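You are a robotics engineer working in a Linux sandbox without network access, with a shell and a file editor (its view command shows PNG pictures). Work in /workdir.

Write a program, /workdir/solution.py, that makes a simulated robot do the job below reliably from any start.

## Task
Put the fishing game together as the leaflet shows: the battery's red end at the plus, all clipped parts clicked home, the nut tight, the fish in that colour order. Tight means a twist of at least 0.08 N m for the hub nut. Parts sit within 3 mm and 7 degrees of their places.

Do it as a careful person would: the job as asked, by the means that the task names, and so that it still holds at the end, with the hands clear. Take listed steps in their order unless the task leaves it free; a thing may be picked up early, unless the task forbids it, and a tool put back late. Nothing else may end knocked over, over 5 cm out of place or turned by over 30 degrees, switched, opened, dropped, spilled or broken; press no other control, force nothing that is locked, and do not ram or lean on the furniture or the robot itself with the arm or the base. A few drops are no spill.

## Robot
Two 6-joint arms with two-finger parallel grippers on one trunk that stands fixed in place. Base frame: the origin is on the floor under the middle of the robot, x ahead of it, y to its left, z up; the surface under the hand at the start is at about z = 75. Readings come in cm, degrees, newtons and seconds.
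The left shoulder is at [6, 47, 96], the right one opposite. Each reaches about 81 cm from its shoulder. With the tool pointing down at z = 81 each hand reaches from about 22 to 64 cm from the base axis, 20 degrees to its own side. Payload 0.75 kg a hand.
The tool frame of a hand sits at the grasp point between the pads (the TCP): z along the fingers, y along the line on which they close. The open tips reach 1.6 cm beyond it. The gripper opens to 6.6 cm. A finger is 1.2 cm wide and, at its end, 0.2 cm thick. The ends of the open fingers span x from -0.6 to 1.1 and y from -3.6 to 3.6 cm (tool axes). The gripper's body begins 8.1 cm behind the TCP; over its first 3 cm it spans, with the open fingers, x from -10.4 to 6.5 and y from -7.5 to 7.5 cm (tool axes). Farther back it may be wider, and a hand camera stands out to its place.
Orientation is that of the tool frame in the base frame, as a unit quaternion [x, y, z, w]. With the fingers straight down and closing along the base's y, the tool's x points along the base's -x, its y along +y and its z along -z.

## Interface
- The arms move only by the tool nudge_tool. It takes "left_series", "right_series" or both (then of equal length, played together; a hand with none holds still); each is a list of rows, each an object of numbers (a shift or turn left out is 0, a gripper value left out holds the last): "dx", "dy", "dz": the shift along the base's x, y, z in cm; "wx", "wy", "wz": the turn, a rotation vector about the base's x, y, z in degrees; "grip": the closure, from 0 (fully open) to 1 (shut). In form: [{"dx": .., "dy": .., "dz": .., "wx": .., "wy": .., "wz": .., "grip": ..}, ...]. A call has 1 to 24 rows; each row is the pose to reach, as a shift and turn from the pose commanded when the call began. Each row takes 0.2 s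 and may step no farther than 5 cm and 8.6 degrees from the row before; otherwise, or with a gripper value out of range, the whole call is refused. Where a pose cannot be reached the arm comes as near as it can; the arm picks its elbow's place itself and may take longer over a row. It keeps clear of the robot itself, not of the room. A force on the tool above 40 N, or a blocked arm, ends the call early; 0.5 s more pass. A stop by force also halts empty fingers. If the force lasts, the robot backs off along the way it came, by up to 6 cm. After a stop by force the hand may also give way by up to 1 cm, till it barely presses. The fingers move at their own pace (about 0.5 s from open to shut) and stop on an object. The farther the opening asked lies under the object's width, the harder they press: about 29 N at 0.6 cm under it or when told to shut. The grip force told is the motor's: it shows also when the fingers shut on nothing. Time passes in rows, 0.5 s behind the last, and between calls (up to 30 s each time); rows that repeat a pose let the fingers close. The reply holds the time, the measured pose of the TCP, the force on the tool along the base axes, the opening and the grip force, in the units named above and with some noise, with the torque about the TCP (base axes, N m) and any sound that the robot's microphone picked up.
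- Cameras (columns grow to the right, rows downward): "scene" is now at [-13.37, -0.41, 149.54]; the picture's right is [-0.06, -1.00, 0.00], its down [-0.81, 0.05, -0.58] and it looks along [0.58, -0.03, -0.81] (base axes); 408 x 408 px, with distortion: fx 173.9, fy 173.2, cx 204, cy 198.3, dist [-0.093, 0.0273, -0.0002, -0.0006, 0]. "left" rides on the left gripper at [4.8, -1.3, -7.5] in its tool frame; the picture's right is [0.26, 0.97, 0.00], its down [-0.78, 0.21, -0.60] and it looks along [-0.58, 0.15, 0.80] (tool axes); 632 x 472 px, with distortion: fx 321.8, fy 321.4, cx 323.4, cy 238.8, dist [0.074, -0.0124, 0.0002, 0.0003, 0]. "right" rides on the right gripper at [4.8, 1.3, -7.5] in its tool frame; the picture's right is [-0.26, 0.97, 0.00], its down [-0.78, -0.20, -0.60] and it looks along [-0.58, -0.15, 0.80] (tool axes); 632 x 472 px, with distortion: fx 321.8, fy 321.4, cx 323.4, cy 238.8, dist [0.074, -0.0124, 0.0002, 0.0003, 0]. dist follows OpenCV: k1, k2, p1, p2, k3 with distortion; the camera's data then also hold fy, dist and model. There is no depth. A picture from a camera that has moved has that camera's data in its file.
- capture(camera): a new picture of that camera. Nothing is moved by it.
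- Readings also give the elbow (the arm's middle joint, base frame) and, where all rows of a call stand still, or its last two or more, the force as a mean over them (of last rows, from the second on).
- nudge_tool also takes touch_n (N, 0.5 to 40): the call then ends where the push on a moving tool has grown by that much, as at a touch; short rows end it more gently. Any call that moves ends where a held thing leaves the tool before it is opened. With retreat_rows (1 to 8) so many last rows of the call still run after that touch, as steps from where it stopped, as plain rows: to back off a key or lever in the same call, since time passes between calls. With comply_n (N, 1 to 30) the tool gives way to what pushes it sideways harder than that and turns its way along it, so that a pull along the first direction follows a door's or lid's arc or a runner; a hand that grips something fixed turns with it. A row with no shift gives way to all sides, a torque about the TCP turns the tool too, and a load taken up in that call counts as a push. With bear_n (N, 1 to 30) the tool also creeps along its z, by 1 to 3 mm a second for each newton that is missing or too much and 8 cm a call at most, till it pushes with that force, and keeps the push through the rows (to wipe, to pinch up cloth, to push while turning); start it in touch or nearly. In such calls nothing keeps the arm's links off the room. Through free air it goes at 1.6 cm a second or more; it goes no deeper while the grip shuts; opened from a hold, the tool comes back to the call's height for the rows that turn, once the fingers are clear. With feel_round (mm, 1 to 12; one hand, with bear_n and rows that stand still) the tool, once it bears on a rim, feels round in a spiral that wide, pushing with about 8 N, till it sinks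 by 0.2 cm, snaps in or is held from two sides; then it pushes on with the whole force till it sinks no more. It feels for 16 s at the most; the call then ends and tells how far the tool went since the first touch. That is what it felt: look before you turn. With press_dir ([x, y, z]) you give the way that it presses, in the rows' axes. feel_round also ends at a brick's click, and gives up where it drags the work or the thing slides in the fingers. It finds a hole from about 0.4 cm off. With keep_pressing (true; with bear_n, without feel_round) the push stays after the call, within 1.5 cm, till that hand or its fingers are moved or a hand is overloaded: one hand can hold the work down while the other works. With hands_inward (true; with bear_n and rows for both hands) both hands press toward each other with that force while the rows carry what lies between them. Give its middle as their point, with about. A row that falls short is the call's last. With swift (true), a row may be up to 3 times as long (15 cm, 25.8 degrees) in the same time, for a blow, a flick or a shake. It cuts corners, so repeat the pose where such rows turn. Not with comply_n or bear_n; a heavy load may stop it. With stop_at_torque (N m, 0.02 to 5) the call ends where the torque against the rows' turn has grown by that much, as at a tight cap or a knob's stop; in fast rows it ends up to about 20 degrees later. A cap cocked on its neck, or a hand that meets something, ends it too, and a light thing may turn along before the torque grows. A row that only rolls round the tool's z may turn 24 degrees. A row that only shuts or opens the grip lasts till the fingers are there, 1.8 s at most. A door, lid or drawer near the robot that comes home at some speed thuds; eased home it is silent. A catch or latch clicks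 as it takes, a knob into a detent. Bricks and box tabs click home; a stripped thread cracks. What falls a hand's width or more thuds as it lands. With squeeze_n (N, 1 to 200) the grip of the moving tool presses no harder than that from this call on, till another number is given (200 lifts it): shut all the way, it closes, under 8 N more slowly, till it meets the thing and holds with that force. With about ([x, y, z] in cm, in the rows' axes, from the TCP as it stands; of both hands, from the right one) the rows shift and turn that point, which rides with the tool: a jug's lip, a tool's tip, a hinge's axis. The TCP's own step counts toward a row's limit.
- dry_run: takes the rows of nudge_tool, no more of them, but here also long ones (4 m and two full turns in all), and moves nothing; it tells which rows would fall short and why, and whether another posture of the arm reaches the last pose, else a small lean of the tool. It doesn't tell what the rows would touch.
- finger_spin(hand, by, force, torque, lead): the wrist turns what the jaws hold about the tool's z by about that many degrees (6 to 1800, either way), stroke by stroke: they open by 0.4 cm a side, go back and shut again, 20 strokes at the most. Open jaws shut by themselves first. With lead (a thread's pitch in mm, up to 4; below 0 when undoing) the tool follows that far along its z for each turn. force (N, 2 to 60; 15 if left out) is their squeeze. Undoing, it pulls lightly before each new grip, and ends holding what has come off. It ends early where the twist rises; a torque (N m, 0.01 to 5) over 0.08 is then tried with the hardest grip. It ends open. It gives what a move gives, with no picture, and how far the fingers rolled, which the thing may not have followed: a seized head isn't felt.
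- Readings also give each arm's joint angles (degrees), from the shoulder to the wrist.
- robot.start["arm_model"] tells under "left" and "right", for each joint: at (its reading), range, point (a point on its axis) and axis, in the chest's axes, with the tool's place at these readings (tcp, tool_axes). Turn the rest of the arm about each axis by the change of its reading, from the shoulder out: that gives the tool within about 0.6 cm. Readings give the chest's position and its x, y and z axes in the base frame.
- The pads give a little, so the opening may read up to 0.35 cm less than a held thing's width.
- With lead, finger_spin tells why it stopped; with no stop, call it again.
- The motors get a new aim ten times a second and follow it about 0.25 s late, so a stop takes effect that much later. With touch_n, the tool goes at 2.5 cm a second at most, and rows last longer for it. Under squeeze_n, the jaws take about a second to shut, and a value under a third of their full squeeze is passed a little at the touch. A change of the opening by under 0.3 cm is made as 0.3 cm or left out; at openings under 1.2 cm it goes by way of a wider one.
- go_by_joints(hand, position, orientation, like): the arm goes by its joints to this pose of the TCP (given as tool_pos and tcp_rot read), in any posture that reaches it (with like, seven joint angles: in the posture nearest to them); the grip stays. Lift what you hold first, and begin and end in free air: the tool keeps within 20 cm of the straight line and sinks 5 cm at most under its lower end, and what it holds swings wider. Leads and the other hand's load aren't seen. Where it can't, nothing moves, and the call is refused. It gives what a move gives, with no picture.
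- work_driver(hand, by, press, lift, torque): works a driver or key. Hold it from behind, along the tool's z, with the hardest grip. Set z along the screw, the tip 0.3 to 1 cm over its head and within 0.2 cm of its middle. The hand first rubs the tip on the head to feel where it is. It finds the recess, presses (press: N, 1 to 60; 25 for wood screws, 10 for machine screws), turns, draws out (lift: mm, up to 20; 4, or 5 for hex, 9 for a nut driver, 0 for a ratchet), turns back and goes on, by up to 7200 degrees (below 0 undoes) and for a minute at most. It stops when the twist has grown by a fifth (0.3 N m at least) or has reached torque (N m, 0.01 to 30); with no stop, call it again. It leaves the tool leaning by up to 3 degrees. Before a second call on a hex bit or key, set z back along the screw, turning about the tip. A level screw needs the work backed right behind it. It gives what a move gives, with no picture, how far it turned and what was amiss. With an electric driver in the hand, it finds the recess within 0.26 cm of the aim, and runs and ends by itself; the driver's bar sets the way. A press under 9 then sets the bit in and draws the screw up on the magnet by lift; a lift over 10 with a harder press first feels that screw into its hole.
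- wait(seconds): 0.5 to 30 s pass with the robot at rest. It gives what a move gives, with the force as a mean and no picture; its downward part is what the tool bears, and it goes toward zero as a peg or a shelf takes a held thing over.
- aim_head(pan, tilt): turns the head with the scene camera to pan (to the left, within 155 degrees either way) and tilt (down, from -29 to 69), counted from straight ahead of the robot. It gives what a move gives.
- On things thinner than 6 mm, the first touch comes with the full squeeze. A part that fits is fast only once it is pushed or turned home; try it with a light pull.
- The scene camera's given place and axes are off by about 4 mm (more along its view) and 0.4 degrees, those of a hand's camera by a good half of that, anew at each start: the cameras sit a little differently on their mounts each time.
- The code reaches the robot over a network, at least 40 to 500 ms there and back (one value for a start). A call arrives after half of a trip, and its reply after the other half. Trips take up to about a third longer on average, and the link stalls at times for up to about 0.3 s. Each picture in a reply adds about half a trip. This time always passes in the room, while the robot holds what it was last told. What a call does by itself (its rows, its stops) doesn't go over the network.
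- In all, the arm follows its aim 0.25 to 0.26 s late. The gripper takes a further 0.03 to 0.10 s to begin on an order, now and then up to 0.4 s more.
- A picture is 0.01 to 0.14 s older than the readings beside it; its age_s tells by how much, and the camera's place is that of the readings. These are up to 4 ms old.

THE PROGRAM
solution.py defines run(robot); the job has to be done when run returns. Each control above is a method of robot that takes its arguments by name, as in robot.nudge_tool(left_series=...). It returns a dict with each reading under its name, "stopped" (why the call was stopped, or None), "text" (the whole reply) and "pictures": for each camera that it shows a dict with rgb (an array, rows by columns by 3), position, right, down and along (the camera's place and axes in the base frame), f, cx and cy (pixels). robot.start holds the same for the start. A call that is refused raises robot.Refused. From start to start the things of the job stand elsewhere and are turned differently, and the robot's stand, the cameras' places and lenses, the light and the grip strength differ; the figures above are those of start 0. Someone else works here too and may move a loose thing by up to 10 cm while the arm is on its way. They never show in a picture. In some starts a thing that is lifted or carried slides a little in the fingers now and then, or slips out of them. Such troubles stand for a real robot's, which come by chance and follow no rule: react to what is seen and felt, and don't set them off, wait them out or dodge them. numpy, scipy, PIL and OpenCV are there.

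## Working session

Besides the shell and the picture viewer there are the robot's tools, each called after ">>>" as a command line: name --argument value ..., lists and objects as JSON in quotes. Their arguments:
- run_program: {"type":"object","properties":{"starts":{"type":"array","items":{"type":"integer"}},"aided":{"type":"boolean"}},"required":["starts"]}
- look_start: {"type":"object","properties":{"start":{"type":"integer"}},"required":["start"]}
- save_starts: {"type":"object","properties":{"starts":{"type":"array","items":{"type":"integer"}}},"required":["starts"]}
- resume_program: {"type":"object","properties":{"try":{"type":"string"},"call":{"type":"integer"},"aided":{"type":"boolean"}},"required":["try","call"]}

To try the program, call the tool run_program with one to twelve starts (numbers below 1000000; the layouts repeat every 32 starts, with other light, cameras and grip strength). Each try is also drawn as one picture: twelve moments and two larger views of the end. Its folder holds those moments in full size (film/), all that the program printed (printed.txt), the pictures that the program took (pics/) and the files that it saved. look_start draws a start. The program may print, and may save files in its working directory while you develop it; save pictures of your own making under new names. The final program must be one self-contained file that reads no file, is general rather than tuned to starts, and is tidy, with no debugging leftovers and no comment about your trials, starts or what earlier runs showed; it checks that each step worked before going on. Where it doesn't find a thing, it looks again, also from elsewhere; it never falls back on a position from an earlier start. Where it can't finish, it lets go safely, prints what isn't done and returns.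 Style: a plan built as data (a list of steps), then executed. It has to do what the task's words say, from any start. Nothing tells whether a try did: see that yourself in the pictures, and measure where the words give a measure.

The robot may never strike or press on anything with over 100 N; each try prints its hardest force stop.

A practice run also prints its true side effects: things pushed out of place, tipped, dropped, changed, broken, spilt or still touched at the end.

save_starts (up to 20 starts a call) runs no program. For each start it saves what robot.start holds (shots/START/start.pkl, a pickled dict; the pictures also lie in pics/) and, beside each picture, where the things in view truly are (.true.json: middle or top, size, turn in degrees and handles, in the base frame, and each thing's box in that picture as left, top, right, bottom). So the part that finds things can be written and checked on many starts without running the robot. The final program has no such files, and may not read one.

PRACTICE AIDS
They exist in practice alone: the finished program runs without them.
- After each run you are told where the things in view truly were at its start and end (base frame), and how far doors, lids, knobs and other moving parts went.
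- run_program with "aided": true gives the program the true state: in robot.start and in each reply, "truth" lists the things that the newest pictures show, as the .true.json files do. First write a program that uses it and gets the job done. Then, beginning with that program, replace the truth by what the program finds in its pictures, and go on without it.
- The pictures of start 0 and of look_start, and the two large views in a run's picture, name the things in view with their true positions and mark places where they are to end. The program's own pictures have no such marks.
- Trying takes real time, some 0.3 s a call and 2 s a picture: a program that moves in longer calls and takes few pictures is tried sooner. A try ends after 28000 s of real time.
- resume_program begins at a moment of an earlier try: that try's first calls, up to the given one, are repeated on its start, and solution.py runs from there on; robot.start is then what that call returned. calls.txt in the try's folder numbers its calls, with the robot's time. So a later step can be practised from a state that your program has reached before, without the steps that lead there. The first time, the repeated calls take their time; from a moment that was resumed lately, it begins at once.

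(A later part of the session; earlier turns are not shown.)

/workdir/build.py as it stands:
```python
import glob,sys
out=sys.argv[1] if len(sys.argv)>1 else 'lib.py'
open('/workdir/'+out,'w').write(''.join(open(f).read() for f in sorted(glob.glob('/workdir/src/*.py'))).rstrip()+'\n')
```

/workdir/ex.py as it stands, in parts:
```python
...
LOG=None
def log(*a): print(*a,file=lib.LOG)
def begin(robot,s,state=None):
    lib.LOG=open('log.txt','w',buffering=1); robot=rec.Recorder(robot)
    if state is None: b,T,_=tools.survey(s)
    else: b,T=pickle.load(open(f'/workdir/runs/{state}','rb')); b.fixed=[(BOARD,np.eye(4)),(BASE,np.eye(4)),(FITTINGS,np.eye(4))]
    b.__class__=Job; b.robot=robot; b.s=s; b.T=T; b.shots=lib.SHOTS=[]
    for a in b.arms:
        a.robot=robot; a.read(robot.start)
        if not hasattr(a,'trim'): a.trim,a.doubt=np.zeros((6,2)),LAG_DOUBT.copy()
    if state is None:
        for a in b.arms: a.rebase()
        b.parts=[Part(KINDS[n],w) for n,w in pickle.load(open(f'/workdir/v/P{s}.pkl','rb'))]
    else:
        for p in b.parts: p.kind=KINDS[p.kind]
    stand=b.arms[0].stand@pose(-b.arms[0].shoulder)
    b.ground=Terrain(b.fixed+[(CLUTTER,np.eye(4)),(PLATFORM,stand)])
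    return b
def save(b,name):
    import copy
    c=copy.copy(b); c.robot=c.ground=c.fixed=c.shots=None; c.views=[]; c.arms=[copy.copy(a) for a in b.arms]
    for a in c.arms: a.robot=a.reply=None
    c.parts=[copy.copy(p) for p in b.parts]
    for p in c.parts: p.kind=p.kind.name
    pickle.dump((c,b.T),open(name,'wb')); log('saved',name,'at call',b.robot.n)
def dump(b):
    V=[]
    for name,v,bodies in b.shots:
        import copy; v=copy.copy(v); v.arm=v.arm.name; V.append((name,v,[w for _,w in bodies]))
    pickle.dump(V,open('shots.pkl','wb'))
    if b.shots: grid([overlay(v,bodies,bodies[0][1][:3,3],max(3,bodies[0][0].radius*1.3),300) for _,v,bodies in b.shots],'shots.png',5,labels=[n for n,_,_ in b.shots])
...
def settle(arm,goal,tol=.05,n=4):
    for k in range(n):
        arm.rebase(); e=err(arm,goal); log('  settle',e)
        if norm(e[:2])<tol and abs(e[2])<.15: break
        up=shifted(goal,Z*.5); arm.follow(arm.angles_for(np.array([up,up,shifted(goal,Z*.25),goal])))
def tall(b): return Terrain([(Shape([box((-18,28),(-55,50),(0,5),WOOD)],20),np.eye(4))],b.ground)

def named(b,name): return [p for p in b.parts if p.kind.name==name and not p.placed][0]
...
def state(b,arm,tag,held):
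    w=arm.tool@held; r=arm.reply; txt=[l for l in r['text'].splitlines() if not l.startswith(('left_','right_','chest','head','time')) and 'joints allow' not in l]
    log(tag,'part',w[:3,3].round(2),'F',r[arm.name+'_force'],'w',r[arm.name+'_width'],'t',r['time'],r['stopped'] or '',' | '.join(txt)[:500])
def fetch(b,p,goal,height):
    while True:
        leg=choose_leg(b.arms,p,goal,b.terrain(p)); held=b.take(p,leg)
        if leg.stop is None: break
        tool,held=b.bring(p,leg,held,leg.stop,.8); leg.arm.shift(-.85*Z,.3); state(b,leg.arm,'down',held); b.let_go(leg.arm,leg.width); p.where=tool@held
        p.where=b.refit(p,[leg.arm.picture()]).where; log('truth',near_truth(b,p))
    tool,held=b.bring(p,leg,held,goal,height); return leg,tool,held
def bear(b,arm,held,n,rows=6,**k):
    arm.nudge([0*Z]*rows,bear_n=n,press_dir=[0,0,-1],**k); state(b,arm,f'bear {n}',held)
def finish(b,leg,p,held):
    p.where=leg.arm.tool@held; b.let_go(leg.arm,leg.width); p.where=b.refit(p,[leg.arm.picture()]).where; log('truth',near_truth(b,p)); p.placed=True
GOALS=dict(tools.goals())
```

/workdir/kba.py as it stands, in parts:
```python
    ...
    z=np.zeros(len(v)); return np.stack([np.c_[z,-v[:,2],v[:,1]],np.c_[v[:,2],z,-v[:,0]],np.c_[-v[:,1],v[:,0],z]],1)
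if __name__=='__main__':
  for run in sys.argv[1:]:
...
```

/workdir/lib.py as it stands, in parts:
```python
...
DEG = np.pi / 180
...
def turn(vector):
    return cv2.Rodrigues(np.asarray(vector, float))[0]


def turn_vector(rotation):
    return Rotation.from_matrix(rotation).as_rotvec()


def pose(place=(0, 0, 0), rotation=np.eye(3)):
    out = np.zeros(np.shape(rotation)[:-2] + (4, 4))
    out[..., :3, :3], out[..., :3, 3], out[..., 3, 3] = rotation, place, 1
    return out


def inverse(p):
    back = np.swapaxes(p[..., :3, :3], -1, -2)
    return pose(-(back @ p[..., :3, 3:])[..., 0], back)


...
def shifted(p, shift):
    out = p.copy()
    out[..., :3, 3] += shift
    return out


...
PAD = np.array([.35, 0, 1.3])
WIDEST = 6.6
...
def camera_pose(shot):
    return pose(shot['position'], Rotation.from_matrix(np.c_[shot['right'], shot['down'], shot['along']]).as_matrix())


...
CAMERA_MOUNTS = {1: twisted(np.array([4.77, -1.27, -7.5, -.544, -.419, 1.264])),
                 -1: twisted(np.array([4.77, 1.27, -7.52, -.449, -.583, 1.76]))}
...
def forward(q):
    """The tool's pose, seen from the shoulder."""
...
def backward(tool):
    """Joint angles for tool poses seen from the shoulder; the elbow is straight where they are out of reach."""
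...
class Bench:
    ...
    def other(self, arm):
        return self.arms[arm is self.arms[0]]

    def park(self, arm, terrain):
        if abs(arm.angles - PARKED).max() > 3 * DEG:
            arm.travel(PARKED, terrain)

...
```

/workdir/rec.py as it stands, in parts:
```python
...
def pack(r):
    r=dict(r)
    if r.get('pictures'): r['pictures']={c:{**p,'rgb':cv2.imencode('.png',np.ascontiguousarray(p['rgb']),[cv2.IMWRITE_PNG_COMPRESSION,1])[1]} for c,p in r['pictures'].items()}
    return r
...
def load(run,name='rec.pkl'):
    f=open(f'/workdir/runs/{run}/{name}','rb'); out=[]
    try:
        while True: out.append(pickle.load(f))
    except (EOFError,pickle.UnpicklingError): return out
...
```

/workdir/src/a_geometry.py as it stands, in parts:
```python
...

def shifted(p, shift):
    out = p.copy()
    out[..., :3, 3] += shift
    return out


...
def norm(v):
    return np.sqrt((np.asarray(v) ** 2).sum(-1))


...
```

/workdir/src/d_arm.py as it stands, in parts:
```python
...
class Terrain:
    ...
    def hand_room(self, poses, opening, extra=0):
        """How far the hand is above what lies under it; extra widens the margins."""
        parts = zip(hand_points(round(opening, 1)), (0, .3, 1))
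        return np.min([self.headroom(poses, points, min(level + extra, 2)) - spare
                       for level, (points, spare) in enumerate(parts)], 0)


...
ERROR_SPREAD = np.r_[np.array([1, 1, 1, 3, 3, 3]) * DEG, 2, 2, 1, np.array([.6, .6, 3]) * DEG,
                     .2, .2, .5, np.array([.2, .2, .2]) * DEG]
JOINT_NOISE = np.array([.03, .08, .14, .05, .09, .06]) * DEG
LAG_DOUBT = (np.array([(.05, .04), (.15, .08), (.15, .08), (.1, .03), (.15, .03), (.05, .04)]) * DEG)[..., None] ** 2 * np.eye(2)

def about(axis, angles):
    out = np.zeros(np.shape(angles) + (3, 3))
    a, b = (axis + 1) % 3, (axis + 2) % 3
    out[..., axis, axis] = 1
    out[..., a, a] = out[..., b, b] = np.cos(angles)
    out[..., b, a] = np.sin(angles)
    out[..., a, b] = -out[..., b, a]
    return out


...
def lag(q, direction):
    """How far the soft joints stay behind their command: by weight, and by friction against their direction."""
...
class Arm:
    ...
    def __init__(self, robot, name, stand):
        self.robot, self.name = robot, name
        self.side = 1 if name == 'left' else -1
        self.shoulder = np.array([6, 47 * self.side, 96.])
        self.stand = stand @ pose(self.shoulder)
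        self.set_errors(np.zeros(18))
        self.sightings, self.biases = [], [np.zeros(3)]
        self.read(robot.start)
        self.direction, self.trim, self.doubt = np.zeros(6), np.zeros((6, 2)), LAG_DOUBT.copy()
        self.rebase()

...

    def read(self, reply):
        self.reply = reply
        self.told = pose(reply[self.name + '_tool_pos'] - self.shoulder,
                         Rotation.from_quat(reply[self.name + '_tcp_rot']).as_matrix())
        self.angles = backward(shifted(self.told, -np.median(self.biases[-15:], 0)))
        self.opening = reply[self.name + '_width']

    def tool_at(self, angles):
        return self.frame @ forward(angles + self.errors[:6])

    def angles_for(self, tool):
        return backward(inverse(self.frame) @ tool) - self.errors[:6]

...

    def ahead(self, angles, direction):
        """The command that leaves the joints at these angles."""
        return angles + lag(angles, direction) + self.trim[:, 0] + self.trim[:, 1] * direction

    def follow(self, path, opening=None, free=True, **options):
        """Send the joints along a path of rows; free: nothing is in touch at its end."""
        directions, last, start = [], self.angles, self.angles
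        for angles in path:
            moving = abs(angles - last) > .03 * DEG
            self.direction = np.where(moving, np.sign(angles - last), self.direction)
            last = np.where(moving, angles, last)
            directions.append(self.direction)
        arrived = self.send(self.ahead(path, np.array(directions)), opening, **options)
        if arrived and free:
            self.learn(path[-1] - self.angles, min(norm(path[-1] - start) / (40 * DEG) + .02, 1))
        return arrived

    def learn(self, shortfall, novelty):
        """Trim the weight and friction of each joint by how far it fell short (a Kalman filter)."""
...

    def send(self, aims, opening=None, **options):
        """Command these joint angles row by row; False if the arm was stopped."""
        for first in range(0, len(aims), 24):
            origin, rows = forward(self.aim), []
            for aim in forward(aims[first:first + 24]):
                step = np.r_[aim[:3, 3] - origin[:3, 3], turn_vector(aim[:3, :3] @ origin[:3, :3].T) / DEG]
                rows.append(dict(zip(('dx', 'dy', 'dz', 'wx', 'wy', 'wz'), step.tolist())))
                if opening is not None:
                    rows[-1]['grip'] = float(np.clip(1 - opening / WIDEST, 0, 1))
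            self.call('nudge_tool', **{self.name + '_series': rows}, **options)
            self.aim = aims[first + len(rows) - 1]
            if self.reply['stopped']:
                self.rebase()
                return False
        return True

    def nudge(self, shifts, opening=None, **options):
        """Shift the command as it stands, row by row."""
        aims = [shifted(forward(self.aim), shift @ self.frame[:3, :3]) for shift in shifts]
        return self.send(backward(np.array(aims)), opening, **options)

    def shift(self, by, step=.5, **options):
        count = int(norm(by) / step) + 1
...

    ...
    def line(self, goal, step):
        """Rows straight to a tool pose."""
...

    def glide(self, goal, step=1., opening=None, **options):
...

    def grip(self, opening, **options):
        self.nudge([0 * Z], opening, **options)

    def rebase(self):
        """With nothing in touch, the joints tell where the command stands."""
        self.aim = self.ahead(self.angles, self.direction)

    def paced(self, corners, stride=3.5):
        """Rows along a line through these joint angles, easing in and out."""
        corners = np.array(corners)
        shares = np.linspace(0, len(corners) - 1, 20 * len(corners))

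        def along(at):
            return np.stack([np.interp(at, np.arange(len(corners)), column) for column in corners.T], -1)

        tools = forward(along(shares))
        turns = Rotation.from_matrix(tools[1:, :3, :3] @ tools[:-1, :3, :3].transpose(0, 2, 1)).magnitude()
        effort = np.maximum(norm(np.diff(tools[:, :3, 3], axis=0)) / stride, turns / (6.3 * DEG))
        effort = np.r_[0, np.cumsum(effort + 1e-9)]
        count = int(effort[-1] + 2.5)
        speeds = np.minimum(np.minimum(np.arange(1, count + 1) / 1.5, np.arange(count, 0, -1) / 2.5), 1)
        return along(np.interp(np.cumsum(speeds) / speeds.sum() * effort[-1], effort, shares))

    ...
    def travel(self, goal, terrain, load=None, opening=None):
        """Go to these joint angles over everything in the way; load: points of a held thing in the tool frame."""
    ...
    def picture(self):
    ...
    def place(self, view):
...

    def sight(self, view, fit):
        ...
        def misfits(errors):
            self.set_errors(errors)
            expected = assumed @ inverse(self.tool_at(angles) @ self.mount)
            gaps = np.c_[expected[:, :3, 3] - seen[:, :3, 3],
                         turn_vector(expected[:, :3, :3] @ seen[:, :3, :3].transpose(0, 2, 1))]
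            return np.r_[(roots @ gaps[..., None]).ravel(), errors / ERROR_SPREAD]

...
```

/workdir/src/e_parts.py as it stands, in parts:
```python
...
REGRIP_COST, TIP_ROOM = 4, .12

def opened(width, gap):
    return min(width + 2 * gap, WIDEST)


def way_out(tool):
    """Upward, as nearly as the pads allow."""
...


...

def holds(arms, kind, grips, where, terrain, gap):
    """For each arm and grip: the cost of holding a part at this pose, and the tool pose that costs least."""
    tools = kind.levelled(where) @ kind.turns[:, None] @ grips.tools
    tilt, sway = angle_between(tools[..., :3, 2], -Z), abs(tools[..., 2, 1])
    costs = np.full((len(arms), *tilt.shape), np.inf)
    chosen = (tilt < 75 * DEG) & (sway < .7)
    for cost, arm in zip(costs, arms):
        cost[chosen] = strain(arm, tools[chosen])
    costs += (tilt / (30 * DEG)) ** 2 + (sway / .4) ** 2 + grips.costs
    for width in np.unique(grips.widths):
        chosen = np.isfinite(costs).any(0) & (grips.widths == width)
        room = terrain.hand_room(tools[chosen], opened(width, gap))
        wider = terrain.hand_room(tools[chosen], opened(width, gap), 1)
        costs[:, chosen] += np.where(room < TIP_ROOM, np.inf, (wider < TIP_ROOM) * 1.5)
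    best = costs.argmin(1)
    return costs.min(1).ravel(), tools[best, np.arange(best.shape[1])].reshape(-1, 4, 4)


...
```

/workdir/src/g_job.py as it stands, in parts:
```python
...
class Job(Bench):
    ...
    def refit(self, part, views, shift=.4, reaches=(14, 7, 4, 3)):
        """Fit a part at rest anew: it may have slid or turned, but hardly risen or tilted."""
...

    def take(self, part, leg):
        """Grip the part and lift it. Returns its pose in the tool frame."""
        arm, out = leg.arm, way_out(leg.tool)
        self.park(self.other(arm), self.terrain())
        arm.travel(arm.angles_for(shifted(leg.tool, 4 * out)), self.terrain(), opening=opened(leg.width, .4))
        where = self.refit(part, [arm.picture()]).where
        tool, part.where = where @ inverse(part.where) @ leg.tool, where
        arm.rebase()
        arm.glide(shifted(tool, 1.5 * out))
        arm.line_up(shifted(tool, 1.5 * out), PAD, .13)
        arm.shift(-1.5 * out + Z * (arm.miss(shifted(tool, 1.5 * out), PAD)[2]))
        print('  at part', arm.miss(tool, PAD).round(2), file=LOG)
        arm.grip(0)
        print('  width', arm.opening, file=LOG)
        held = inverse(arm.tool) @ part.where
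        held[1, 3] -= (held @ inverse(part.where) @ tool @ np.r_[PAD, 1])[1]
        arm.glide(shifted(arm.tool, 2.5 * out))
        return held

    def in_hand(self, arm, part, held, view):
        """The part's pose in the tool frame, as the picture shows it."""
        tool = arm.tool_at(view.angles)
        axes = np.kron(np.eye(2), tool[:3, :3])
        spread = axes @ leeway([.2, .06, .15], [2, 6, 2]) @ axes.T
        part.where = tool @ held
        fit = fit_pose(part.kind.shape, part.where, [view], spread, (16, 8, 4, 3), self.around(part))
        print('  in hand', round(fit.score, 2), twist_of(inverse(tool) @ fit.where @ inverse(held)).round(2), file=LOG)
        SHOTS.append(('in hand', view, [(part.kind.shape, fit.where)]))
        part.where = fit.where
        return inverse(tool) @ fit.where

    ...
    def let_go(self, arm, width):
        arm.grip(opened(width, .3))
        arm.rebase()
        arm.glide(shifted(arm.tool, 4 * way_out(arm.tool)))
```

>>> resume_program --try "013_start10" --call 57

```text
start 10: the program ran to its end; ended at 259 s after 112 calls; force stops 0; side effects: none; picture: runs/019_start10/film.png
truly, at the start (base frame, cm): pond turntable middle [40.3, 20.5, 77.8], turned -90.0 degrees; red fish middle [42.9, -29.6, 78.1], turned -90.0 degrees; yellow fish middle [38.5, -24.0, 78.1], turned -90.0 degrees; white fish middle [47.3, -29.6, 78.1], turned -90.0 degrees; red fish middle [38.5, -35.2, 78.1], turned -90.0 degrees; yellow fish middle [42.9, -35.2, 78.1], turned -90.0 degrees; white fish middle [38.5, -29.6, 78.1], turned -90.0 degrees; red fish middle [47.3, -24.0, 78.1], turned -90.0 degrees; yellow fish middle [55.8, -37.2, 76.7], turned 167.0 degrees; white fish middle [42.9, -24.0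, 78.1], turned -90.0 degrees; game battery middle [26.3, 20.0, 77.6], turned -90.0 degrees; geared motor middle [43.5, -43.8, 76.3], turned 178.0 degrees; drive cog middle [22.6, 27.7, 77.0], turned -131.0 degrees; motor housing middle [32.5, -34.0, 77.4], turned -90.0 degrees; hub nut middle [28.6, 12.6, 77.1], turned -124.0 degrees; fishing rod middle [26.3, -30.0, 77.5], turned -90.0 degrees
truly, at the end (base frame, cm): pond turntable middle [40.3, 20.5, 77.8], turned -90.0 degrees; red fish middle [42.9, -29.6, 78.1], turned -90.0 degrees; yellow fish middle [38.5, -24.0, 78.1], turned -90.0 degrees; white fish middle [47.3, -29.6, 78.1], turned -90.0 degrees; red fish middle [38.5, -35.2, 78.1], turned -90.0 degrees; yellow fish middle [42.9, -35.2, 78.1], turned -90.0 degrees; white fish middle [38.5, -29.6, 78.1], turned -90.0 degrees; red fish middle [47.3, -24.0, 78.1], turned -90.0 degrees; yellow fish middle [55.8, -37.2, 76.7], turned 167.0 degrees; white fish middle [42.9, -24.0, 78.1], turned -90.0 degrees; game battery middle [26.3, 20.0, 77.6], turned -90.0 degrees; geared motor middle [43.5, -43.8, 76.3], turned 178.0 degrees; drive cog middle [22.6, 27.7, 77.0], turned -131.0 degrees; motor housing middle [32.5, -34.0, 77.4], turned -90.0 degrees; hub nut middle [28.6, 12.6, 77.1], turned -124.0 degrees; fishing rod middle [26.3, -30.0, 77.5], turned -90.0 degrees
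```

```bash
cd /workdir; cat runs/019_start10/log.txt
```

```text
0 [0.42 0.18 0.26] [0.32 0.15 0.23] [0.19 0.18 0.21] [0.03 0.17 0.13] [ 0.11 -0.04  0.03] [0.1  0.11 0.12] [0.11 0.02 0.13]
     [[0.27, -0.12, 0.78, -0.47, -0.29, 0.18], [0.12, -0.03, 0.03, -0.02, -0.03, 0.02]]
1 [-0.05  0.07 -0.05] [0.12 0.07 0.38] [0.09 0.04 0.23] [-0.01  0.13  0.2 ] [0.01 0.02 0.16] [-0.05 -0.05 -0.07] [0.02 0.13 0.13]
     [[0.18, -0.46, 1.44, -0.25, -1.18, 0.18], [0.07, -0.13, 0.14, -0.04, 0.02, 0.03]]
2 [0.04 0.31 0.08] [0.24 0.2  0.36] [0.13 0.13 0.13] [0.15 0.1  0.24] [0.12 0.03 0.14] [ 0.08 -0.01  0.04] [ 0.03 -0.09  0.07]
     [[0.11, -0.73, 1.95, 0.14, -1.57, 0.05], [0.03, -0.21, 0.29, 0.0, 0.03, 0.06]]
3 [-0.34 -0.11 -0.35] [0.05 0.03 0.32] [-0.19 -0.11 -0.16] [ 0.01 -0.01 -0.01] [-0.18 -0.13 -0.07] [-0.05 -0.04 -0.06] [-0.09  0.03  0.03]
     [[0.11, -0.42, 1.38, -0.09, -1.19, -0.02], [0.02, 0.02, 0.08, 0.02, -0.02, -0.08]]
4 [ 0.15 -0.02  0.01] [-0.06 -0.02 -0.15] [0.12 0.08 0.12] [ 0.02 -0.01 -0.01] [-0.01  0.05  0.01] [-0.08  0.07 -0.06] [-0.05 -0.01  0.01]
     [[0.26, -0.46, 1.38, -0.54, -0.92, 0.39], [0.12, 0.01, 0.02, 0.07, -0.04, -0.0]]
5 [-0.16 -0.17 -0.14] [-0.08 -0.18 -0.02] [-0.04 -0.09 -0.1 ] [ 0.05 -0.01 -0.  ] [-0.03  0.03 -0.08] [ 0.02 -0.05 -0.04] [-0.08  0.15  0.04]
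     [[0.12, -0.45, 1.13, -0.09, -0.89, -0.03], [0.07, 0.07, -0.05, 0.15, -0.04, 0.2]]
6 [ 0.02  0.12 -0.12] [0.17 0.09 0.11] [ 0.05 -0.    0.04] [-0.17  0.11  0.05] [-0.07  0.02  0.04] [ 0.02 -0.07  0.  ] [ 0.07 -0.04  0.03]
     [[-0.17, -0.5, 1.31, 0.52, -0.72, -0.42], [0.05, 0.06, 0.0, 0.21, -0.03, 0.45]]
7 [ 0.04 -0.13 -0.04] [ 0.04 -0.04  0.01] [ 0.02 -0.04  0.03] [-0.1   0.17  0.06] [ 0.08 -0.02 -0.01] [ 0.11 -0.09 -0.08] [ 0.03 -0.07  0.09]
     [[0.17, -0.69, 1.53, -0.2, -1.26, -0.1], [0.09, 0.09, 0.12, 0.04, 0.02, 0.25]]
8 [ 0.05 -0.11  0.1 ] [-0.06 -0.08 -0.01] [ 0.07 -0.19 -0.1 ] [0.01 0.04 0.07] [-0.03  0.05  0.03] [-0.01  0.   -0.09] [-0.02  0.01 -0.04]
     [[0.32, -0.46, 1.3, -0.39, -1.1, 0.3], [0.06, 0.07, 0.05, 0.04, 0.02, 0.09]]
9 [-0.03  0.13 -0.13] [0.12 0.12 0.13] [0.1  0.04 0.1 ] [-0.14  0.06 -0.01] [0.   0.05 0.06] [ 0.04 -0.14 -0.2 ] [ 0.12 -0.05  0.13]
     [[0.09, -0.74, 1.7, 0.33, -1.31, -0.22], [0.11, 0.05, 0.07, 0.03, 0.01, 0.17]]
10 [-0.08  0.04 -0.03] [-0.15 -0.07  0.01] [-0.24 -0.04 -0.15] [ 0.02 -0.01  0.01] [ 0.   -0.02  0.02] [-0.07 -0.03 -0.05] [-0.01 -0.01  0.01]
     [[0.16, -0.56, 1.4, -0.31, -1.16, 0.1], [0.06, 0.07, -0.02, 0.0, -0.01, 0.08]]
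11 [0.   0.01 0.02] [ 0.06  0.   -0.03] [ 0.08  0.03 -0.02] [-0.   -0.01  0.07] [-0.03 -0.02 -0.01] [-0.08 -0.03 -0.18] [0.18 0.02 0.01]
     [[0.33, -0.42, 1.14, -0.7, -0.49, 0.57], [0.13, 0.11, 0.04, 0.12, -0.01, 0.26]]
12 [-0.02 -0.07  0.05] [-0.1  -0.01 -0.04] [ 0.03 -0.    0.07] [ 0.07  0.04 -0.01] [ 0.04 -0.04 -0.04] [ 0.16 -0.17 -0.09] [-0.09  0.05 -0.  ]
     [[0.19, -0.57, 1.35, 0.02, -1.1, 0.19], [0.1, 0.04, 0.11, 0.06, 0.02, 0.25]]
13 [ 0.02  0.12 -0.03] [-0.09  0.07  0.03] [-0.27  0.   -0.1 ] [ 0.04 -0.01 -0.  ] [0.09 0.05 0.05] [ 0.04 -0.03  0.02] [-0.1  -0.11 -0.14]
     [[0.19, -0.49, 1.21, -0.5, -0.81, 0.28], [0.01, 0.06, 0.02, -0.03, 0.01, 0.02]]
```

```bash
cd /workdir; cat > t13.py <<'E'
from tools import *
import rec
L=rec.load('019_start10')
side=np.array([6,-47,96.])
def fused(r,bias=0,h='right'):
    q=np.array(r[h+'_joint angles'])[[0,1,3,4,5,6]]*DEG
    return q,pose(np.array(r[h+'_tool_pos'])-side,Rotation.from_quat(r[h+'_tcp_rot']).as_matrix())
D=[fused(r) for n,k,r in L if n!='capture']
print(L[5][2]['text'])
for q,T in D[:12]: print((q/DEG).round(2),(backward(T)/DEG).round(2),(T[:3,3]-forward(q)[:3,3]).round(3))
E
python3 t13.py; cat kin.py | head -30
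```

```text
time: 120.6
left_tool_pos: [30.39, 47.06, 116.15]
left_tcp_rot: [0.0, 0.996, 0.002, 0.088]
left_force: [0.9, -0.6, -1.5]
left_torque: [-0.01, -0.07, 0.09]
left_width: 6.59
left_grasp_force: 0.1
left_joint angles: [0.1, -25.1, 0.0, 95.4, -0.3, 99.6, 0.0]
left_elbow: [-1.38, 47.0, 125.69]
right_tool_pos: [39.14, -18.66, 84.92]
right_tcp_rot: [0.169, 0.986, -0.01, 0.004]
right_force: [1.5, -0.8, 3.1]
right_torque: [0.01, 0.02, -0.07]
right_width: 6.59
right_grasp_force: 0.1
right_joint angles: [41.0, 25.3, 0.0, 96.2, -1.3, 59.1, 61.1]
right_elbow: [19.72, -35.01, 120.6]
right joints allow a turn about the tool's z of: [110.0, -230.0]
chest position: [0.0, 0.0, 96.0]
chest axes: [[1.0, 0.0, 0.0], [0.0, 1.0, 0.0], [0.0, 0.0, 1.0]]
head pan, tilt: [-0.4, 46.3]
[ -0.3 -25.6  96.1  -0.2  99.7  -0.5] [ -0.2  -25.58  96.04  -0.3   99.67  -0.4 ] [0.029 0.005 0.026]
[40.5 23.6 94.2 -0.7 62.5 60.7] [40.58 23.55 94.24 -0.89 62.46 60.92] [-0.003  0.004  0.023]
[40.7 24.5 94.8 -1.  61.3 61.2] [40.73 24.56 94.78 -1.13 61.34 61.31] [ 0.004 -0.019 -0.031]
[40.9 24.9 95.6 -1.  60.  61.4] [40.88 24.92 95.53 -1.16 60.07 61.5 ] [ 0.055 -0.039  0.019]
[41.  25.3 96.2 -1.3 59.1 61.1] [41.03 25.33 96.12 -1.26 59.16 61.13] [-0.003  0.045  0.013]
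[40.8 25.7 96.7 -1.3 58.2 61.2] [40.8  25.66 96.69 -1.38 58.19 61.23] [ 0.03  -0.001  0.04 ]
[40.8 25.9 96.1 -1.  58.9 61.4] [40.82 25.93 96.   -1.03 58.97 61.4 ] [0.018 0.024 0.017]
[40.8 26.3 96.5 -1.2 58.  61.4] [40.8  26.26 96.55 -1.25 57.96 61.5 ] [ 0.005 -0.021  0.01 ]
[ 48.9  40.7  66.2   3.5  61.  -21.5] [ 48.93  40.67  66.16   3.57  61.01 -21.48] [-0.025  0.047  0.055]
[ 48.8  40.8  67.1   3.7  59.3 -21.8] [ 48.76  40.84  67.08   3.78  59.32 -21.88] [ 0.014 -0.014 -0.029]
[ 48.7  41.2  68.    3.9  57.8 -21.8] [ 48.71  41.09  68.18   4.    57.7  -21.8 ] [-0.051 -0.005  0.016]
[ 49.   41.5  68.6   3.6  56.9 -21.9] [ 48.97  41.47  68.54   3.58  56.92 -21.72] [0.044 0.005 0.063]
import numpy as np, cv2
from scipy.spatial.transform import Rotation as R
SIDE={'left':1,'right':-1}
def Rx(a): c,s=np.cos(a),np.sin(a); return np.array([[1,0,0],[0,c,-s],[0,s,c]])
def Ry(a): c,s=np.cos(a),np.sin(a); return np.array([[c,0,s],[0,1,0],[-s,0,c]])
def Rz(a): c,s=np.cos(a),np.sin(a); return np.array([[c,-s,0],[s,c,0],[0,0,1]])
def T(Rm=np.eye(3),p=(0,0,0)):
    M=np.eye(4); M[:3,:3]=Rm; M[:3,3]=p; return M
def inv(M): return T(M[:3,:3].T,-M[:3,:3].T@M[:3,3])
def expm(v): return T(cv2.Rodrigues(np.asarray(v[3:6],float))[0],v[:3])
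def logm(M): return np.r_[M[:3,3],R.from_matrix(M[:3,:3]).as_rotvec()]
G=np.array([6,47,96,5.955,30,30,20.0])
def fk(h,q,g=G,full=False):
    s=SIDE[h]; p=np.array([g[0],s*g[1],g[2]]); P=[];A=[]
    M=Rz(-s*q[0]); P.append(p);A.append(np.array([0,0,-s*1.]))
    P.append(p);A.append(M[:,1]); M=M@Ry(q[1]); p=p+M@[g[3],0,g[4]]
    P.append(p);A.append(M[:,1]); M=M@Ry(q[2]-np.pi/2); p=p+M[:,0]*g[5]
    P.append(p);A.append(-s*M[:,0]); M=M@Rx(-s*q[3])
    P.append(p);A.append(M[:,1]); M=M@Ry(q[4])
    P.append(p);A.append(-s*M[:,0]); M=M@Rx(-s*q[5]); p=p+M[:,0]*g[6]
    out=T(M@Ry(np.pi/2),p)
    return (out,np.array(P),np.array(A)) if full else out
def jac(h,q):
    M,P,A=fk(h,q,full=True); return M,np.vstack([np.cross(A,M[:3,3]-P).T,A.T])
def ik(h,M,q):
    q=np.array(q,float)
    for _ in range(20):
        C,J=jac(h,q); e=np.r_[M[:3,3]-C[:3,3],R.from_matrix(M[:3,:3]@C[:3,:3].T).as_rotvec()]
        q+=np.linalg.solve(J.T@J+1e-6*np.eye(6),J.T@e)
    return q
```

```bash
cd /workdir; cat > t13.py <<'E'
from tools import *
import rec
L=rec.load('019_start10')
side=np.array([6,-47,96.])
def raw(r,h='right'):
    q=np.array(r[h+'_joint angles'])[[0,1,3,4,5,6]]*DEG
    return q,pose(np.array(r[h+'_tool_pos'])-side,Rotation.from_quat(r[h+'_tcp_rot']).as_matrix())
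def gap(A,B): return np.concatenate([A[...,:3,3]-B[...,:3,3],turn_vector(A[...,:3,:3]@np.swapaxes(B[...,:3,:3],-1,-2))],-1)
def jac(q): return gap(forward(q+1e-5*np.eye(6)),forward(q)).T/1e-5
def fuse(q,T,bias):
    J=jac(q); w=1/np.r_[[.008]*3,[.035*DEG]*3]; g=gap(T,forward(q)); g[:3]-=bias
    A=np.r_[J*w[:,None],np.eye(6)/(.03*DEG)]; b=np.r_[g*w,np.zeros(6)]; d=np.linalg.lstsq(A,b,rcond=None)[0]; return q+d,b-A@d
if __name__=='__main__':
    D=[raw(r) for n,k,r in L if n!='capture']
    G=np.array([gap(T,forward(q)) for q,T in D]); bias=G[:,:3].mean(0); print(bias,G[:,:3].std(0),G[:,3:].mean(0)/DEG,G[:,3:].std(0)/DEG)
    print(np.array([fuse(q,T,bias)[1] for q,T in D]).std(0))
    for i,(n,k,r) in enumerate(L):
        if n=='capture':
            told=shifted(camera_pose(r['pictures']['right']),-side)@inverse(CAMERA_MOUNTS[-1]); q,T=raw(L[i-1][2]); print(((backward(told)-fuse(q,T,bias)[0])/DEG).round(2),((backward(told)-backward(T))/DEG).round(2),gap(told,T)[:3].round(3))
    print(r.keys(), {k:v for k,v in L[2][2]['pictures']['right'].items() if k!='rgb'})
E
python3 t13.py
```

```text
[0.008 0.003 0.028] [0.024 0.026 0.028] [ 0.03  -0.018 -0.059] [0.061 0.067 0.066]
[0.448 0.548 0.38  1.115 1.177 0.849 0.897 0.887 0.78  0.921 0.697 0.689]
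[-0.09  0.01 -0.07  0.02  0.05 -0.03] [-0.16  0.06 -0.09  0.17  0.08 -0.21] [ 0.056 -0.039 -0.002]
[-0.07  0.01 -0.09  0.01  0.04 -0.16] [-0.06  0.03 -0.06 -0.02  0.02 -0.16] [ 0.062 -0.025  0.005]
[-0.05  0.04 -0.04 -0.07  0.02 -0.06] [-0.05  0.02  0.06 -0.06 -0.09 -0.05] [ 0.056 -0.04  -0.047]
[-0.09  0.01 -0.08  0.    0.12  0.07] [-0.13  0.02 -0.05  0.09  0.09 -0.01] [ 0.033 -0.063  0.008]
[-0.06  0.21 -0.4  -0.03  0.33  0.15] [-0.06  0.22 -0.36 -0.01  0.28  0.12] [ 0.089 -0.003 -0.022]
[-0.1  -0.11  0.   -0.02  0.1  -0.08] [-0.   -0.09  0.05 -0.21  0.    0.21] [ 0.019 -0.048  0.025]
[-0.05  0.04 -0.13 -0.02  0.09 -0.01] [-0.04  0.04 -0.07 -0.02  0.02 -0.03] [ 0.048 -0.012 -0.002]
[-0.04  0.01 -0.16 -0.11  0.13  0.05] [-0.03  0.05 -0.2  -0.14  0.18  0.06] [ 0.074 -0.021  0.046]
[-0.08 -0.04 -0.04 -0.01  0.1  -0.04] [-0.07  0.01 -0.06  0.    0.11 -0.02] [ 0.046 -0.032  0.019]
[-0.2   0.12 -0.24  0.16  0.13 -0.2 ] [-0.16  0.15 -0.25  0.07  0.12 -0.18] [ 0.141 -0.022 -0.012]
[-0.09 -0.02 -0.06  0.    0.11 -0.08] [-0.07  0.02 -0.08 -0.04  0.14 -0.1 ] [ 0.041 -0.049  0.02 ]
[-0.08 -0.04 -0.02  0.03  0.07 -0.07] [-0.08 -0.03  0.01  0.04  0.04 -0.13] [ 0.047 -0.05   0.014]
[-0.09 -0.07 -0.02 -0.03  0.08 -0.11] [-0.1  -0.03 -0.02  0.    0.07 -0.19] [ 0.067 -0.047  0.035]
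[-0.06  0.05 -0.16 -0.    0.17 -0.05] [-0.1   0.11 -0.21  0.09  0.25 -0.18] [ 0.047 -0.03   0.013]
dict_keys(['stopped', 'text', 'time', 'left_tool_pos', 'left_tcp_rot', 'left_force', 'left_torque', 'left_width', 'left_grasp_force', 'left_joint angles', 'left_elbow', 'right_tool_pos', 'right_tcp_rot', 'right_force', 'right_torque', 'right_width', 'right_grasp_force', 'right_joint angles', 'right_elbow', "right joints allow a turn about the tool's z of", 'chest position', 'chest axes', 'head pan, tilt', 'pictures']) {'position': array([ 35.5 , -15.78,  94.61]), 'right': array([ 0.571,  0.821, -0.007]), 'down': array([ 0.656, -0.451,  0.605]), 'along': array([ 0.493, -0.35 , -0.796]), 'f': 321.8, 'cx': 323.4, 'cy': 238.8, 'fy': 321.4, 'dist': array([ 0.074, -0.012,  0.   ,  0.   ,  0.   ]), 'model': 'radial', 'age_s': 0.039}
```

```bash
cd /workdir; cat > t14.py <<'E'
from t13 import *
def chain(L,h='right'):
    """command relative to the first, per call"""
    p=np.zeros(3); R=np.eye(3); out=[]
    for n,k,r in L[1:]:
        if n=='nudge_tool' and h+'_series' in k:
            rows=[(p+[w.get(a,0) for a in('dx','dy','dz')],turn(np.array([w.get(a,0) for a in('wx','wy','wz')])*DEG)@R) for w in k[h+'_series']]
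            p,R=rows[-1]; out.append((rows,r))
    return out
C=chain(L); bias=np.array([.008,.003,.028]); Q=np.array([fuse(*raw(r),bias)[0] for _,r in C]); T0=raw(L[0][2])[1]
def cmds(x,rows): 
    return backward(np.array([pose(T0[:3,3]+x[:3]+p,R@turn(x[3:6])@T0[:3,:3]) for p,R in rows]))
def model(x):
    q=raw(L[0][2])[0]; out=[]
    for rows,_ in C:
        for c in cmds(x,rows):
            w=lag(q,np.zeros(6))+x[6:12]*DEG*0; f=(lag(q,np.ones(6))-w)*x[12:18]
            w=lag(c-w,np.zeros(6))*x[6:12]; q=np.clip(q,c-w-f,c-w+f)
        out.append(q)
    return np.array(out)
x=np.r_[np.zeros(6),np.ones(12)]
def res(x): return ((model(x)-Q)/DEG).ravel()
s=least_squares(lambda x:np.r_[res(x),(x[6:]-1)*.3],x,max_nfev=12); x=s.x; print(x[:3],x[3:6]/DEG,x[6:12],x[12:]); E=res(x).reshape(-1,6); print(E.std(0))
P=gap(forward(model(x)),forward(Q)); print(P[:,:3].std(0))
for k in range(7,42): 
    c=cmds(x,C[k][0]); print(k,len(c),((Q[k]-Q[k-1])/DEG).round(2),((c[-1]-lag(Q[k],np.zeros(6))*x[6:12]-Q[k])/DEG).round(2),E[k].round(2),P[k,:3].round(2))
E
python3 t14.py
```

```text
[-0.054  0.047  0.57 ] [ 0.201 -0.797 -0.032] [1.    0.885 1.066 1.106 0.526 1.   ] [1.221 1.051 1.171 1.173 0.665 1.113]
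[0.088 0.106 0.171 0.164 0.179 0.232]
[0.054 0.061 0.065]
7 16 [  8.16  14.38 -30.34   4.75   3.   -82.91] [ 0.4   0.8  -0.48 -0.01 -0.04 -0.36] [ 0.05  0.03 -0.06 -0.12 -0.08  0.01] [0.02 0.05 0.01]
8 3 [-0.15  0.16  0.93  0.17 -1.7  -0.33] [-0.27  0.8   0.37  0.01 -0.22 -0.22] [ 0.07  0.02 -0.06 -0.09 -0.19  0.14] [0.03 0.09 0.03]
9 3 [-0.06  0.33  0.94  0.23 -1.47  0.03] [ 0.5   0.82  0.19 -0.16  0.07  0.41] [ 0.16  0.04 -0.24 -0.26  0.1   0.04] [-0.01  0.11  0.08]
10 2 [ 0.24  0.3   0.52 -0.32 -0.94 -0.06] [ 0.31  0.93  0.09 -0.02  0.24 -0.3 ] [-0.03  0.15 -0.34  0.06  0.26  0.06] [0.05 0.04 0.02]
11 2 [-0.07  0.33  0.25 -0.04 -0.39 -0.26] [-0.37  0.93  0.16  0.24  0.04 -0.14] [-0.02  0.16 -0.27  0.13  0.06  0.22] [ 0.05  0.08 -0.  ]
12 1 [-0.16  0.15  0.18  0.51 -0.09  0.  ] [-0.27  0.82  0.02 -0.12  0.06  0.59] [ 0.07  0.04 -0.41 -0.22  0.09  0.23] [0.11 0.13 0.18]
13 2 [ 0.1   0.3   0.12 -0.07 -0.89  0.2 ] [ 0.35  0.88  0.19 -0.12  0.24  0.36] [ 0.01  0.11 -0.24 -0.15  0.27  0.03] [ 0.03 -0.01  0.01]
14 9 [  6.36   2.56 -11.9   -5.24  23.42 -25.41] [ 0.18  0.65  0.75 -0.07 -0.05 -0.45] [-0.17 -0.14  0.32  0.04 -0.02 -0.12] [ 0.05 -0.18 -0.03]
15 3 [-0.21  0.18  1.06 -0.07 -1.55 -0.27] [-0.36  0.55  0.98  0.29 -0.39 -0.31] [-0.02 -0.22  0.55  0.18 -0.36  0.06] [-0.09 -0.05 -0.07]
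16 3 [-0.12  0.16  1.32  0.42 -1.51 -0.29] [-0.28  0.67  0.41  0.08  0.07 -0.01] [ 0.06 -0.13 -0.02 -0.03  0.1   0.35] [-0.04  0.03  0.13]
17 2 [-0.03  0.38  0.07 -0.03 -0.28  0.4 ] [ 0.31  0.63  0.77 -0.1  -0.25  0.44] [ 0.09 -0.16  0.34 -0.   -0.22  0.07] [-0.11  0.   -0.02]
18 2 [ 0.03  0.25  0.53 -0.13 -0.69 -0.01] [ 0.33  0.62  0.71 -0.   -0.22 -0.32] [ 0.07 -0.18  0.28  0.1  -0.2   0.05] [-0.1   0.03  0.03]
19 1 [ 0.01 -0.    0.2   0.   -0.13  0.  ] [ 0.34  0.64  0.55  0.17 -0.09 -0.35] [ 0.06 -0.15  0.12  0.1  -0.07  0.01] [-0.07  0.05  0.08]
20 2 [-0.01  0.08  0.79 -0.   -0.89  0.  ] [ 0.36  0.94  0.07  0.21  0.19 -0.38] [ 0.06  0.15 -0.36  0.1   0.21 -0.02] [-0.03  0.11  0.04]
21 9 [-24.32 -23.65  36.6    2.67 -15.4   10.27] [-0.17 -0.52  0.49  0.01 -0.2   0.34] [ 0.17  0.11  0.07 -0.1  -0.17 -0.03] [-0.05  0.08 -0.11]
22 2 [-0.03  0.33  0.21 -0.14 -1.59 -0.27] [-0.18  0.84 -0.56 -0.12  0.05 -0.27] [ 0.16  0.22 -0.15 -0.01  0.08  0.1 ] [-0.04  0.12 -0.1 ]
23 3 [ 0.    1.01  0.74  0.01 -1.15 -0.07] [-0.17  0.83  0.16 -0.16  0.38 -0.27] [ 0.16  0.21 -0.27 -0.05  0.4   0.1 ] [-0.06  0.09 -0.04]
24 1 [-0.01  0.79 -0.55 -0.01 -0.06 -0.01] [-0.15  0.64 -0.31 -0.15 -0.14 -0.33] [ 0.17  0.02  0.11 -0.05 -0.11  0.04] [-0.09  0.09 -0.06]
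25 1 [-0.01  0.13  0.82  0.04 -0.91 -0.55] [-0.14  0.87  0.17 -0.18  0.1   0.16] [ 0.18  0.24 -0.26 -0.09  0.13  0.53] [-0.    0.13 -0.07]
26 1 [ 0.04  0.31 -0.56 -0.08  0.37  0.68] [ 0.44  0.64 -0.36 -0.11 -0.08  0.21] [ 0.14  0.01  0.06 -0.01 -0.12 -0.15] [-0.06  0.09 -0.04]
27 2 [ 0.04  0.32  0.37  0.17 -0.86 -0.61] [ 0.41  0.77  0.46 -0.26 -0.18  0.16] [ 0.11  0.14  0.02 -0.17 -0.15  0.46] [-0.01  0.03 -0.11]
28 10 [ 13.71   7.67 -19.32  -6.77   7.03  65.45] [ 0.52  0.74 -0.3  -0.21 -0.17  0.79] [ 0.17  0.03  0.12 -0.1  -0.2   0.42] [-0.09  0.09 -0.08]
29 3 [ 0.36  0.84  0.9  -0.68 -1.36  0.74] [ 0.44  0.62  0.43 -0.08 -0.24  0.49] [ 0.09 -0.1  -0.    0.03 -0.21  0.12] [0.   0.14 0.09]
30 2 [-0.05  0.4   0.03 -0.04 -0.83  0.34] [-0.35  0.68  0.67 -0.06 -0.17  0.36] [-0.01 -0.04  0.24  0.05 -0.15 -0.01] [-0.06 -0.05 -0.08]
31 2 [-0.01  0.3   0.78 -0.06 -1.03  0.26] [ 0.47  0.79  0.28 -0.04  0.14  0.22] [ 0.12  0.07 -0.15  0.06  0.17 -0.15] [-0.08  0.1   0.01]
32 1 [ 0.05  0.46 -0.03  0.02 -0.29  0.04] [ 0.42  0.72 -0.33 -0.09 -0.    0.22] [ 0.08  0.01 -0.12  0.02  0.03 -0.15] [-0.01  0.1   0.05]
33 1 [ 0.11  0.07  0.01 -0.12  0.08  0.23] [ 0.32  0.64  0.45 -0.02 -0.08  0.02] [-0.02 -0.06  0.02  0.09 -0.05 -0.35] [0.01 0.02 0.04]
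34 2 [-0.08  0.34  0.31 -0.01 -0.67 -0.59] [-0.41  0.71  0.42  0.28 -0.11 -0.24] [-0.07 -0.01 -0.01  0.17 -0.09  0.13] [0.03 0.02 0.01]
35 11 [  2.06 -35.08  49.62  13.91 -18.29 -65.07] [ 0.26 -0.27  0.37  0.15  0.   -0.7 ] [-0.08  0.15 -0.06  0.04  0.04 -0.33] [ 0.03 -0.02 -0.06]
36 3 [-0.07  1.22  0.71  0.31 -2.15 -0.74] [-0.48  0.72  0.19  0.52  0.04 -0.71] [-0.14  0.31 -0.24  0.41  0.07 -0.34] [ 0.06  0.08 -0.06]
37 2 [-0.16  1.26  0.15  0.8  -1.2  -0.49] [-0.42  0.55  0.29  0.31  0.04 -0.75] [-0.08  0.13 -0.14  0.21  0.07 -0.38] [ 0.04  0.04 -0.01]
38 2 [ 0.    0.71  0.14  0.18 -1.01 -0.22] [-0.44  0.54  0.43  0.49  0.01 -1.01] [-0.1   0.12  0.    0.38  0.04 -0.65] [-0.03 -0.   -0.06]
39 1 [-0.06  0.81  0.2   0.74 -0.78 -0.87] [-0.4   0.34  0.48  0.09 -0.03 -0.57] [-0.06 -0.09  0.05 -0.01 -0.01 -0.2 ] [ 0.02 -0.03  0.03]
40 1 [-0.13 -0.18  0.15  0.02 -0.1  -0.8 ] [-0.27 -0.47  0.36 -0.41  0.03  0.18] [ 0.07 -0.04 -0.06 -0.3   0.07  0.54] [0.03 0.01 0.04]
41 2 [ 0.35  0.72  0.23  0.37 -1.19  0.75] [ 0.2   0.47  0.41 -0.07  0.17  0.32] [-0.14  0.04 -0.02 -0.18  0.2  -0.05] [ 0.03 -0.11 -0.03]
```

```bash
cd /workdir; python3 - <<'E'
s=open('src/d_arm.py').read()
a=s.index('JOINT_NOISE ='); b=s.index('\n\ndef about(axis')
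s=s[:a]+s[b:]
s=s.replace('''        self.direction, self.trim, self.doubt = np.zeros(6), np.zeros((6, 2)), LAG_DOUBT.copy()
''','''        self.direction = np.zeros(6)
''')
a=s.index('    def ahead(self'); b=s.index('    def send(self')
s=s[:a]+'''    def follow(self, path, opening=None, free=True, **options):
        """Send the joints along a path of rows, each commanded ahead by their lag. free: it ends without touch."""
        directions, last = [], self.angles
        for angles in path:
            moving = abs(angles - last) > .03 * DEG
            self.direction = np.where(moving, np.sign(angles - last), self.direction)
            last = np.where(moving, angles, last)
            directions.append(self.direction)
        arrived = self.send(path + lag(path, np.array(directions)), opening, **options)
        if arrived and free:
            self.rebase(self.doubt)
        return arrived

'''+s[b:]
a=s.index('    def rebase(self'); b=s.index('    def paced(self')
s=s[:a]+'''    def rebase(self, share=1):
        """The joints tell where the command stands: believe them by this share, and less so the next time."""
        told = self.angles + lag(self.angles, self.direction)
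        self.aim = told if share == 1 else self.aim + share * (told - self.aim)
        self.doubt = max(share / (1 + share), .35)

'''+s[b:]
a=s.index('    def read(self'); b=s.index('    def tool_at(self')
s=s[:a]+'''    def read(self, reply):
        """Join the rounded readings of the joints and of the tool's pose."""
        self.reply, self.opening = reply, reply[self.name + '_width']
        self.told = pose(reply[self.name + '_tool_pos'] - self.shoulder,
                         Rotation.from_quat(reply[self.name + '_tcp_rot']).as_matrix())
        joints = np.delete(reply[self.name + '_joint angles'], 2) * DEG * [-self.side, 1, 1, -self.side, 1, -self.side]
        tool, weights = forward(joints), np.repeat([.07, .7], 3) * [1, 1, 1, 1, 1, 1]
        slopes = gap(forward(joints + 1e-5 * np.eye(6)), tool).T / 1e-5 * weights[:, None]
        joints = joints + np.linalg.solve(slopes.T @ slopes + np.eye(6), slopes.T @ (gap(self.told, tool) * weights))
        self.angles = backward(shifted(forward(joints), -np.median(self.biases[-15:], 0)))

'''.replace(" * [1, 1, 1, 1, 1, 1]","")+s[b:]
s=s.replace('''            gaps = np.c_[expected[:, :3, 3] - seen[:, :3, 3],
                         turn_vector(expected[:, :3, :3] @ seen[:, :3, :3].transpose(0, 2, 1))]
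            return np.r_[(roots @ gaps[..., None]).ravel(), errors / ERROR_SPREAD]''','''            return np.r_[(roots @ gap(expected, seen)[..., None]).ravel(), errors / ERROR_SPREAD]''')
open('src/d_arm.py','w').write(s)
s=open('src/a_geometry.py').read()
s=s.replace('''def shifted(''','''def gap(a, b):
    """The shift and the turn that lead from pose b to pose a."""
    twist = turn_vector(a[..., :3, :3] @ np.swapaxes(b[..., :3, :3], -1, -2))
    return np.concatenate([a[..., :3, 3] - b[..., :3, 3], twist], -1)


def shifted(''')
open('src/a_geometry.py','w').write(s)
s=open('src/e_parts.py').read()
s=s.replace('def opened(width, gap):\n    return min(width + 2 * gap, WIDEST)','def opened(width, play):\n    return min(width + 2 * play, WIDEST)').replace('terrain, gap):','terrain, play):').replace('opened(width, gap)','opened(width, play)')
open('src/e_parts.py','w').write(s)
s=open('ex.py').read()
s=s.replace("        if not hasattr(a,'trim'): a.trim,a.doubt=np.zeros((6,2)),LAG_DOUBT.copy()\n","        if not hasattr(a,'doubt'): a.doubt=1\n")
open('ex.py','w').write(s)
E
python3 -c "
import numpy as np
print(.03*np.pi/180/.008)"
sed -i 's/np.repeat(\[.07, .7\], 3)/np.repeat([.07, .7], 3)/' src/d_arm.py
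python3 - <<'E'
s=open('/workdir/src/g_job.py').read()
a=s.index('    def take(self'); b=s.index('    def in_hand(self')
s=s[:a]+'''    def take(self, part, leg):
        """Grip the part and lift it. Returns its pose in the tool frame."""
        arm, out = leg.arm, way_out(leg.tool)
        self.park(self.other(arm), self.terrain())
        terrain = self.terrain(part)
        play = next((p for p in (1, .7) if terrain.hand_room(leg.tool, opened(leg.width, p), 1) > TIP_ROOM), .4)
        arm.travel(arm.angles_for(shifted(leg.tool, 4 * out)), self.terrain(), opening=opened(leg.width, play))
        where = self.refit(part, [arm.picture()]).where
        tool, part.where = where @ inverse(part.where) @ leg.tool, where
        arm.settle(shifted(tool, 2 * out), PAD, .2)
        arm.glide(tool, .5, free=False)
        print('  at part', arm.miss(tool, PAD).round(2), file=LOG)
        arm.grip(0)
        print('  width', arm.opening, file=LOG)
        held = inverse(arm.tool) @ part.where
        held[1, 3] -= (held @ inverse(part.where) @ tool @ np.r_[PAD, 1])[1]
        arm.glide(shifted(arm.tool, 2.5 * out))
        return held

'''+s[b:]
s=s.replace('''        arm.rebase()
        arm.glide(shifted(tool, height * Z), .5)
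        arm.line_up(shifted(tool, height * Z), held[:3, 3], .06)
''','''        arm.settle(shifted(tool, height * Z), held[:3, 3], .1)
''').replace('''        arm.grip(opened(width, .3))
        arm.rebase()
''','''        arm.grip(opened(width, .3))
''')
open('/workdir/src/g_job.py','w').write(s)
s=open('/workdir/src/d_arm.py').read()
s=s.replace('''    def grip(self''','''    def settle(self, goal, point, within):
        """Come down to a tool pose, again and again till the point that rides with the tool is near enough."""
        for attempt in range(5):
            above = self.line(shifted(goal, .8 * Z), .6) if attempt else np.zeros((0, 6))
            self.follow(np.r_[above, self.angles_for(shifted(goal, np.outer([.5, .25, 0], Z)))] if attempt else self.line(goal, .5))
            miss = self.miss(goal, point)
            print('   settle', miss.round(2), file=LOG)
            if norm(miss * [1, 1, .5]) < within:
                break

    def grip(self''')
open('/workdir/src/d_arm.py','w').write(s)
s=open('/workdir/src/a_geometry.py').read()
s=s.replace('''    out = p.copy()
    out[..., :3, 3] += shift
    return out''','''    place = p[..., :3, 3] + shift
    return pose(place, np.broadcast_to(p[..., :3, :3], place.shape + (3,)))''')
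open('/workdir/src/a_geometry.py','w').write(s)
s=open('/workdir/ex.py').read()
s=s.replace("leg.arm.shift(-.85*Z,.3); state","leg.arm.glide(tool,.3,free=False); state")
s=s.replace("arm.nudge([0*Z]*rows,bear_n=n,press_dir=[0,0,-1],**k); state(b,arm,f'bear {n}',held)","arm.nudge([0*Z]*rows,bear_n=n,press_dir=[0,0,-1],**k); state(b,arm,f'bear {n} {k}',held)")
open('/workdir/ex.py','w').write(s)
E
python3 build.py
cat > solution.py <<'E'
import sys; sys.path.insert(0,'/workdir')
from ex import *
def run(robot):
    b=begin(robot,10); R,L=b.arms
    try:
        for name,h,off,force in (('battery',1.1,(.1,.2,0),25),('motor',.7,(.2,.15,0),25),('cog',.9,(.15,-.15,0),25),('housing',.7,(.2,.2,0),25),('turntable',3.3,(.15,.15,0),10),('nut',1.5,(.1,.1,0),8)):
            p=named(b,name); leg,tool,held=fetch(b,p,GOALS[name],h); arm=leg.arm; save(b,name+'.pkl'); state(b,arm,'above',held)
            arm.glide(shifted(tool,(h-.2)*Z+off),free=False); state(b,arm,'off',held)
            bear(b,arm,held,force,3,feel_round=4); arm.picture()
            arm.nudge([0*Z]); state(b,arm,'after',held); log('   aim-told',gap(forward(arm.aim),forward(arm.angles+lag(arm.angles,0)))[:3].round(2)); arm.direction*=0; arm.rebase()
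            finish(b,leg,p,held)
        save(b,'end.pkl')
    finally: dump(b)
E
```

```text
0.06544984694978735
```

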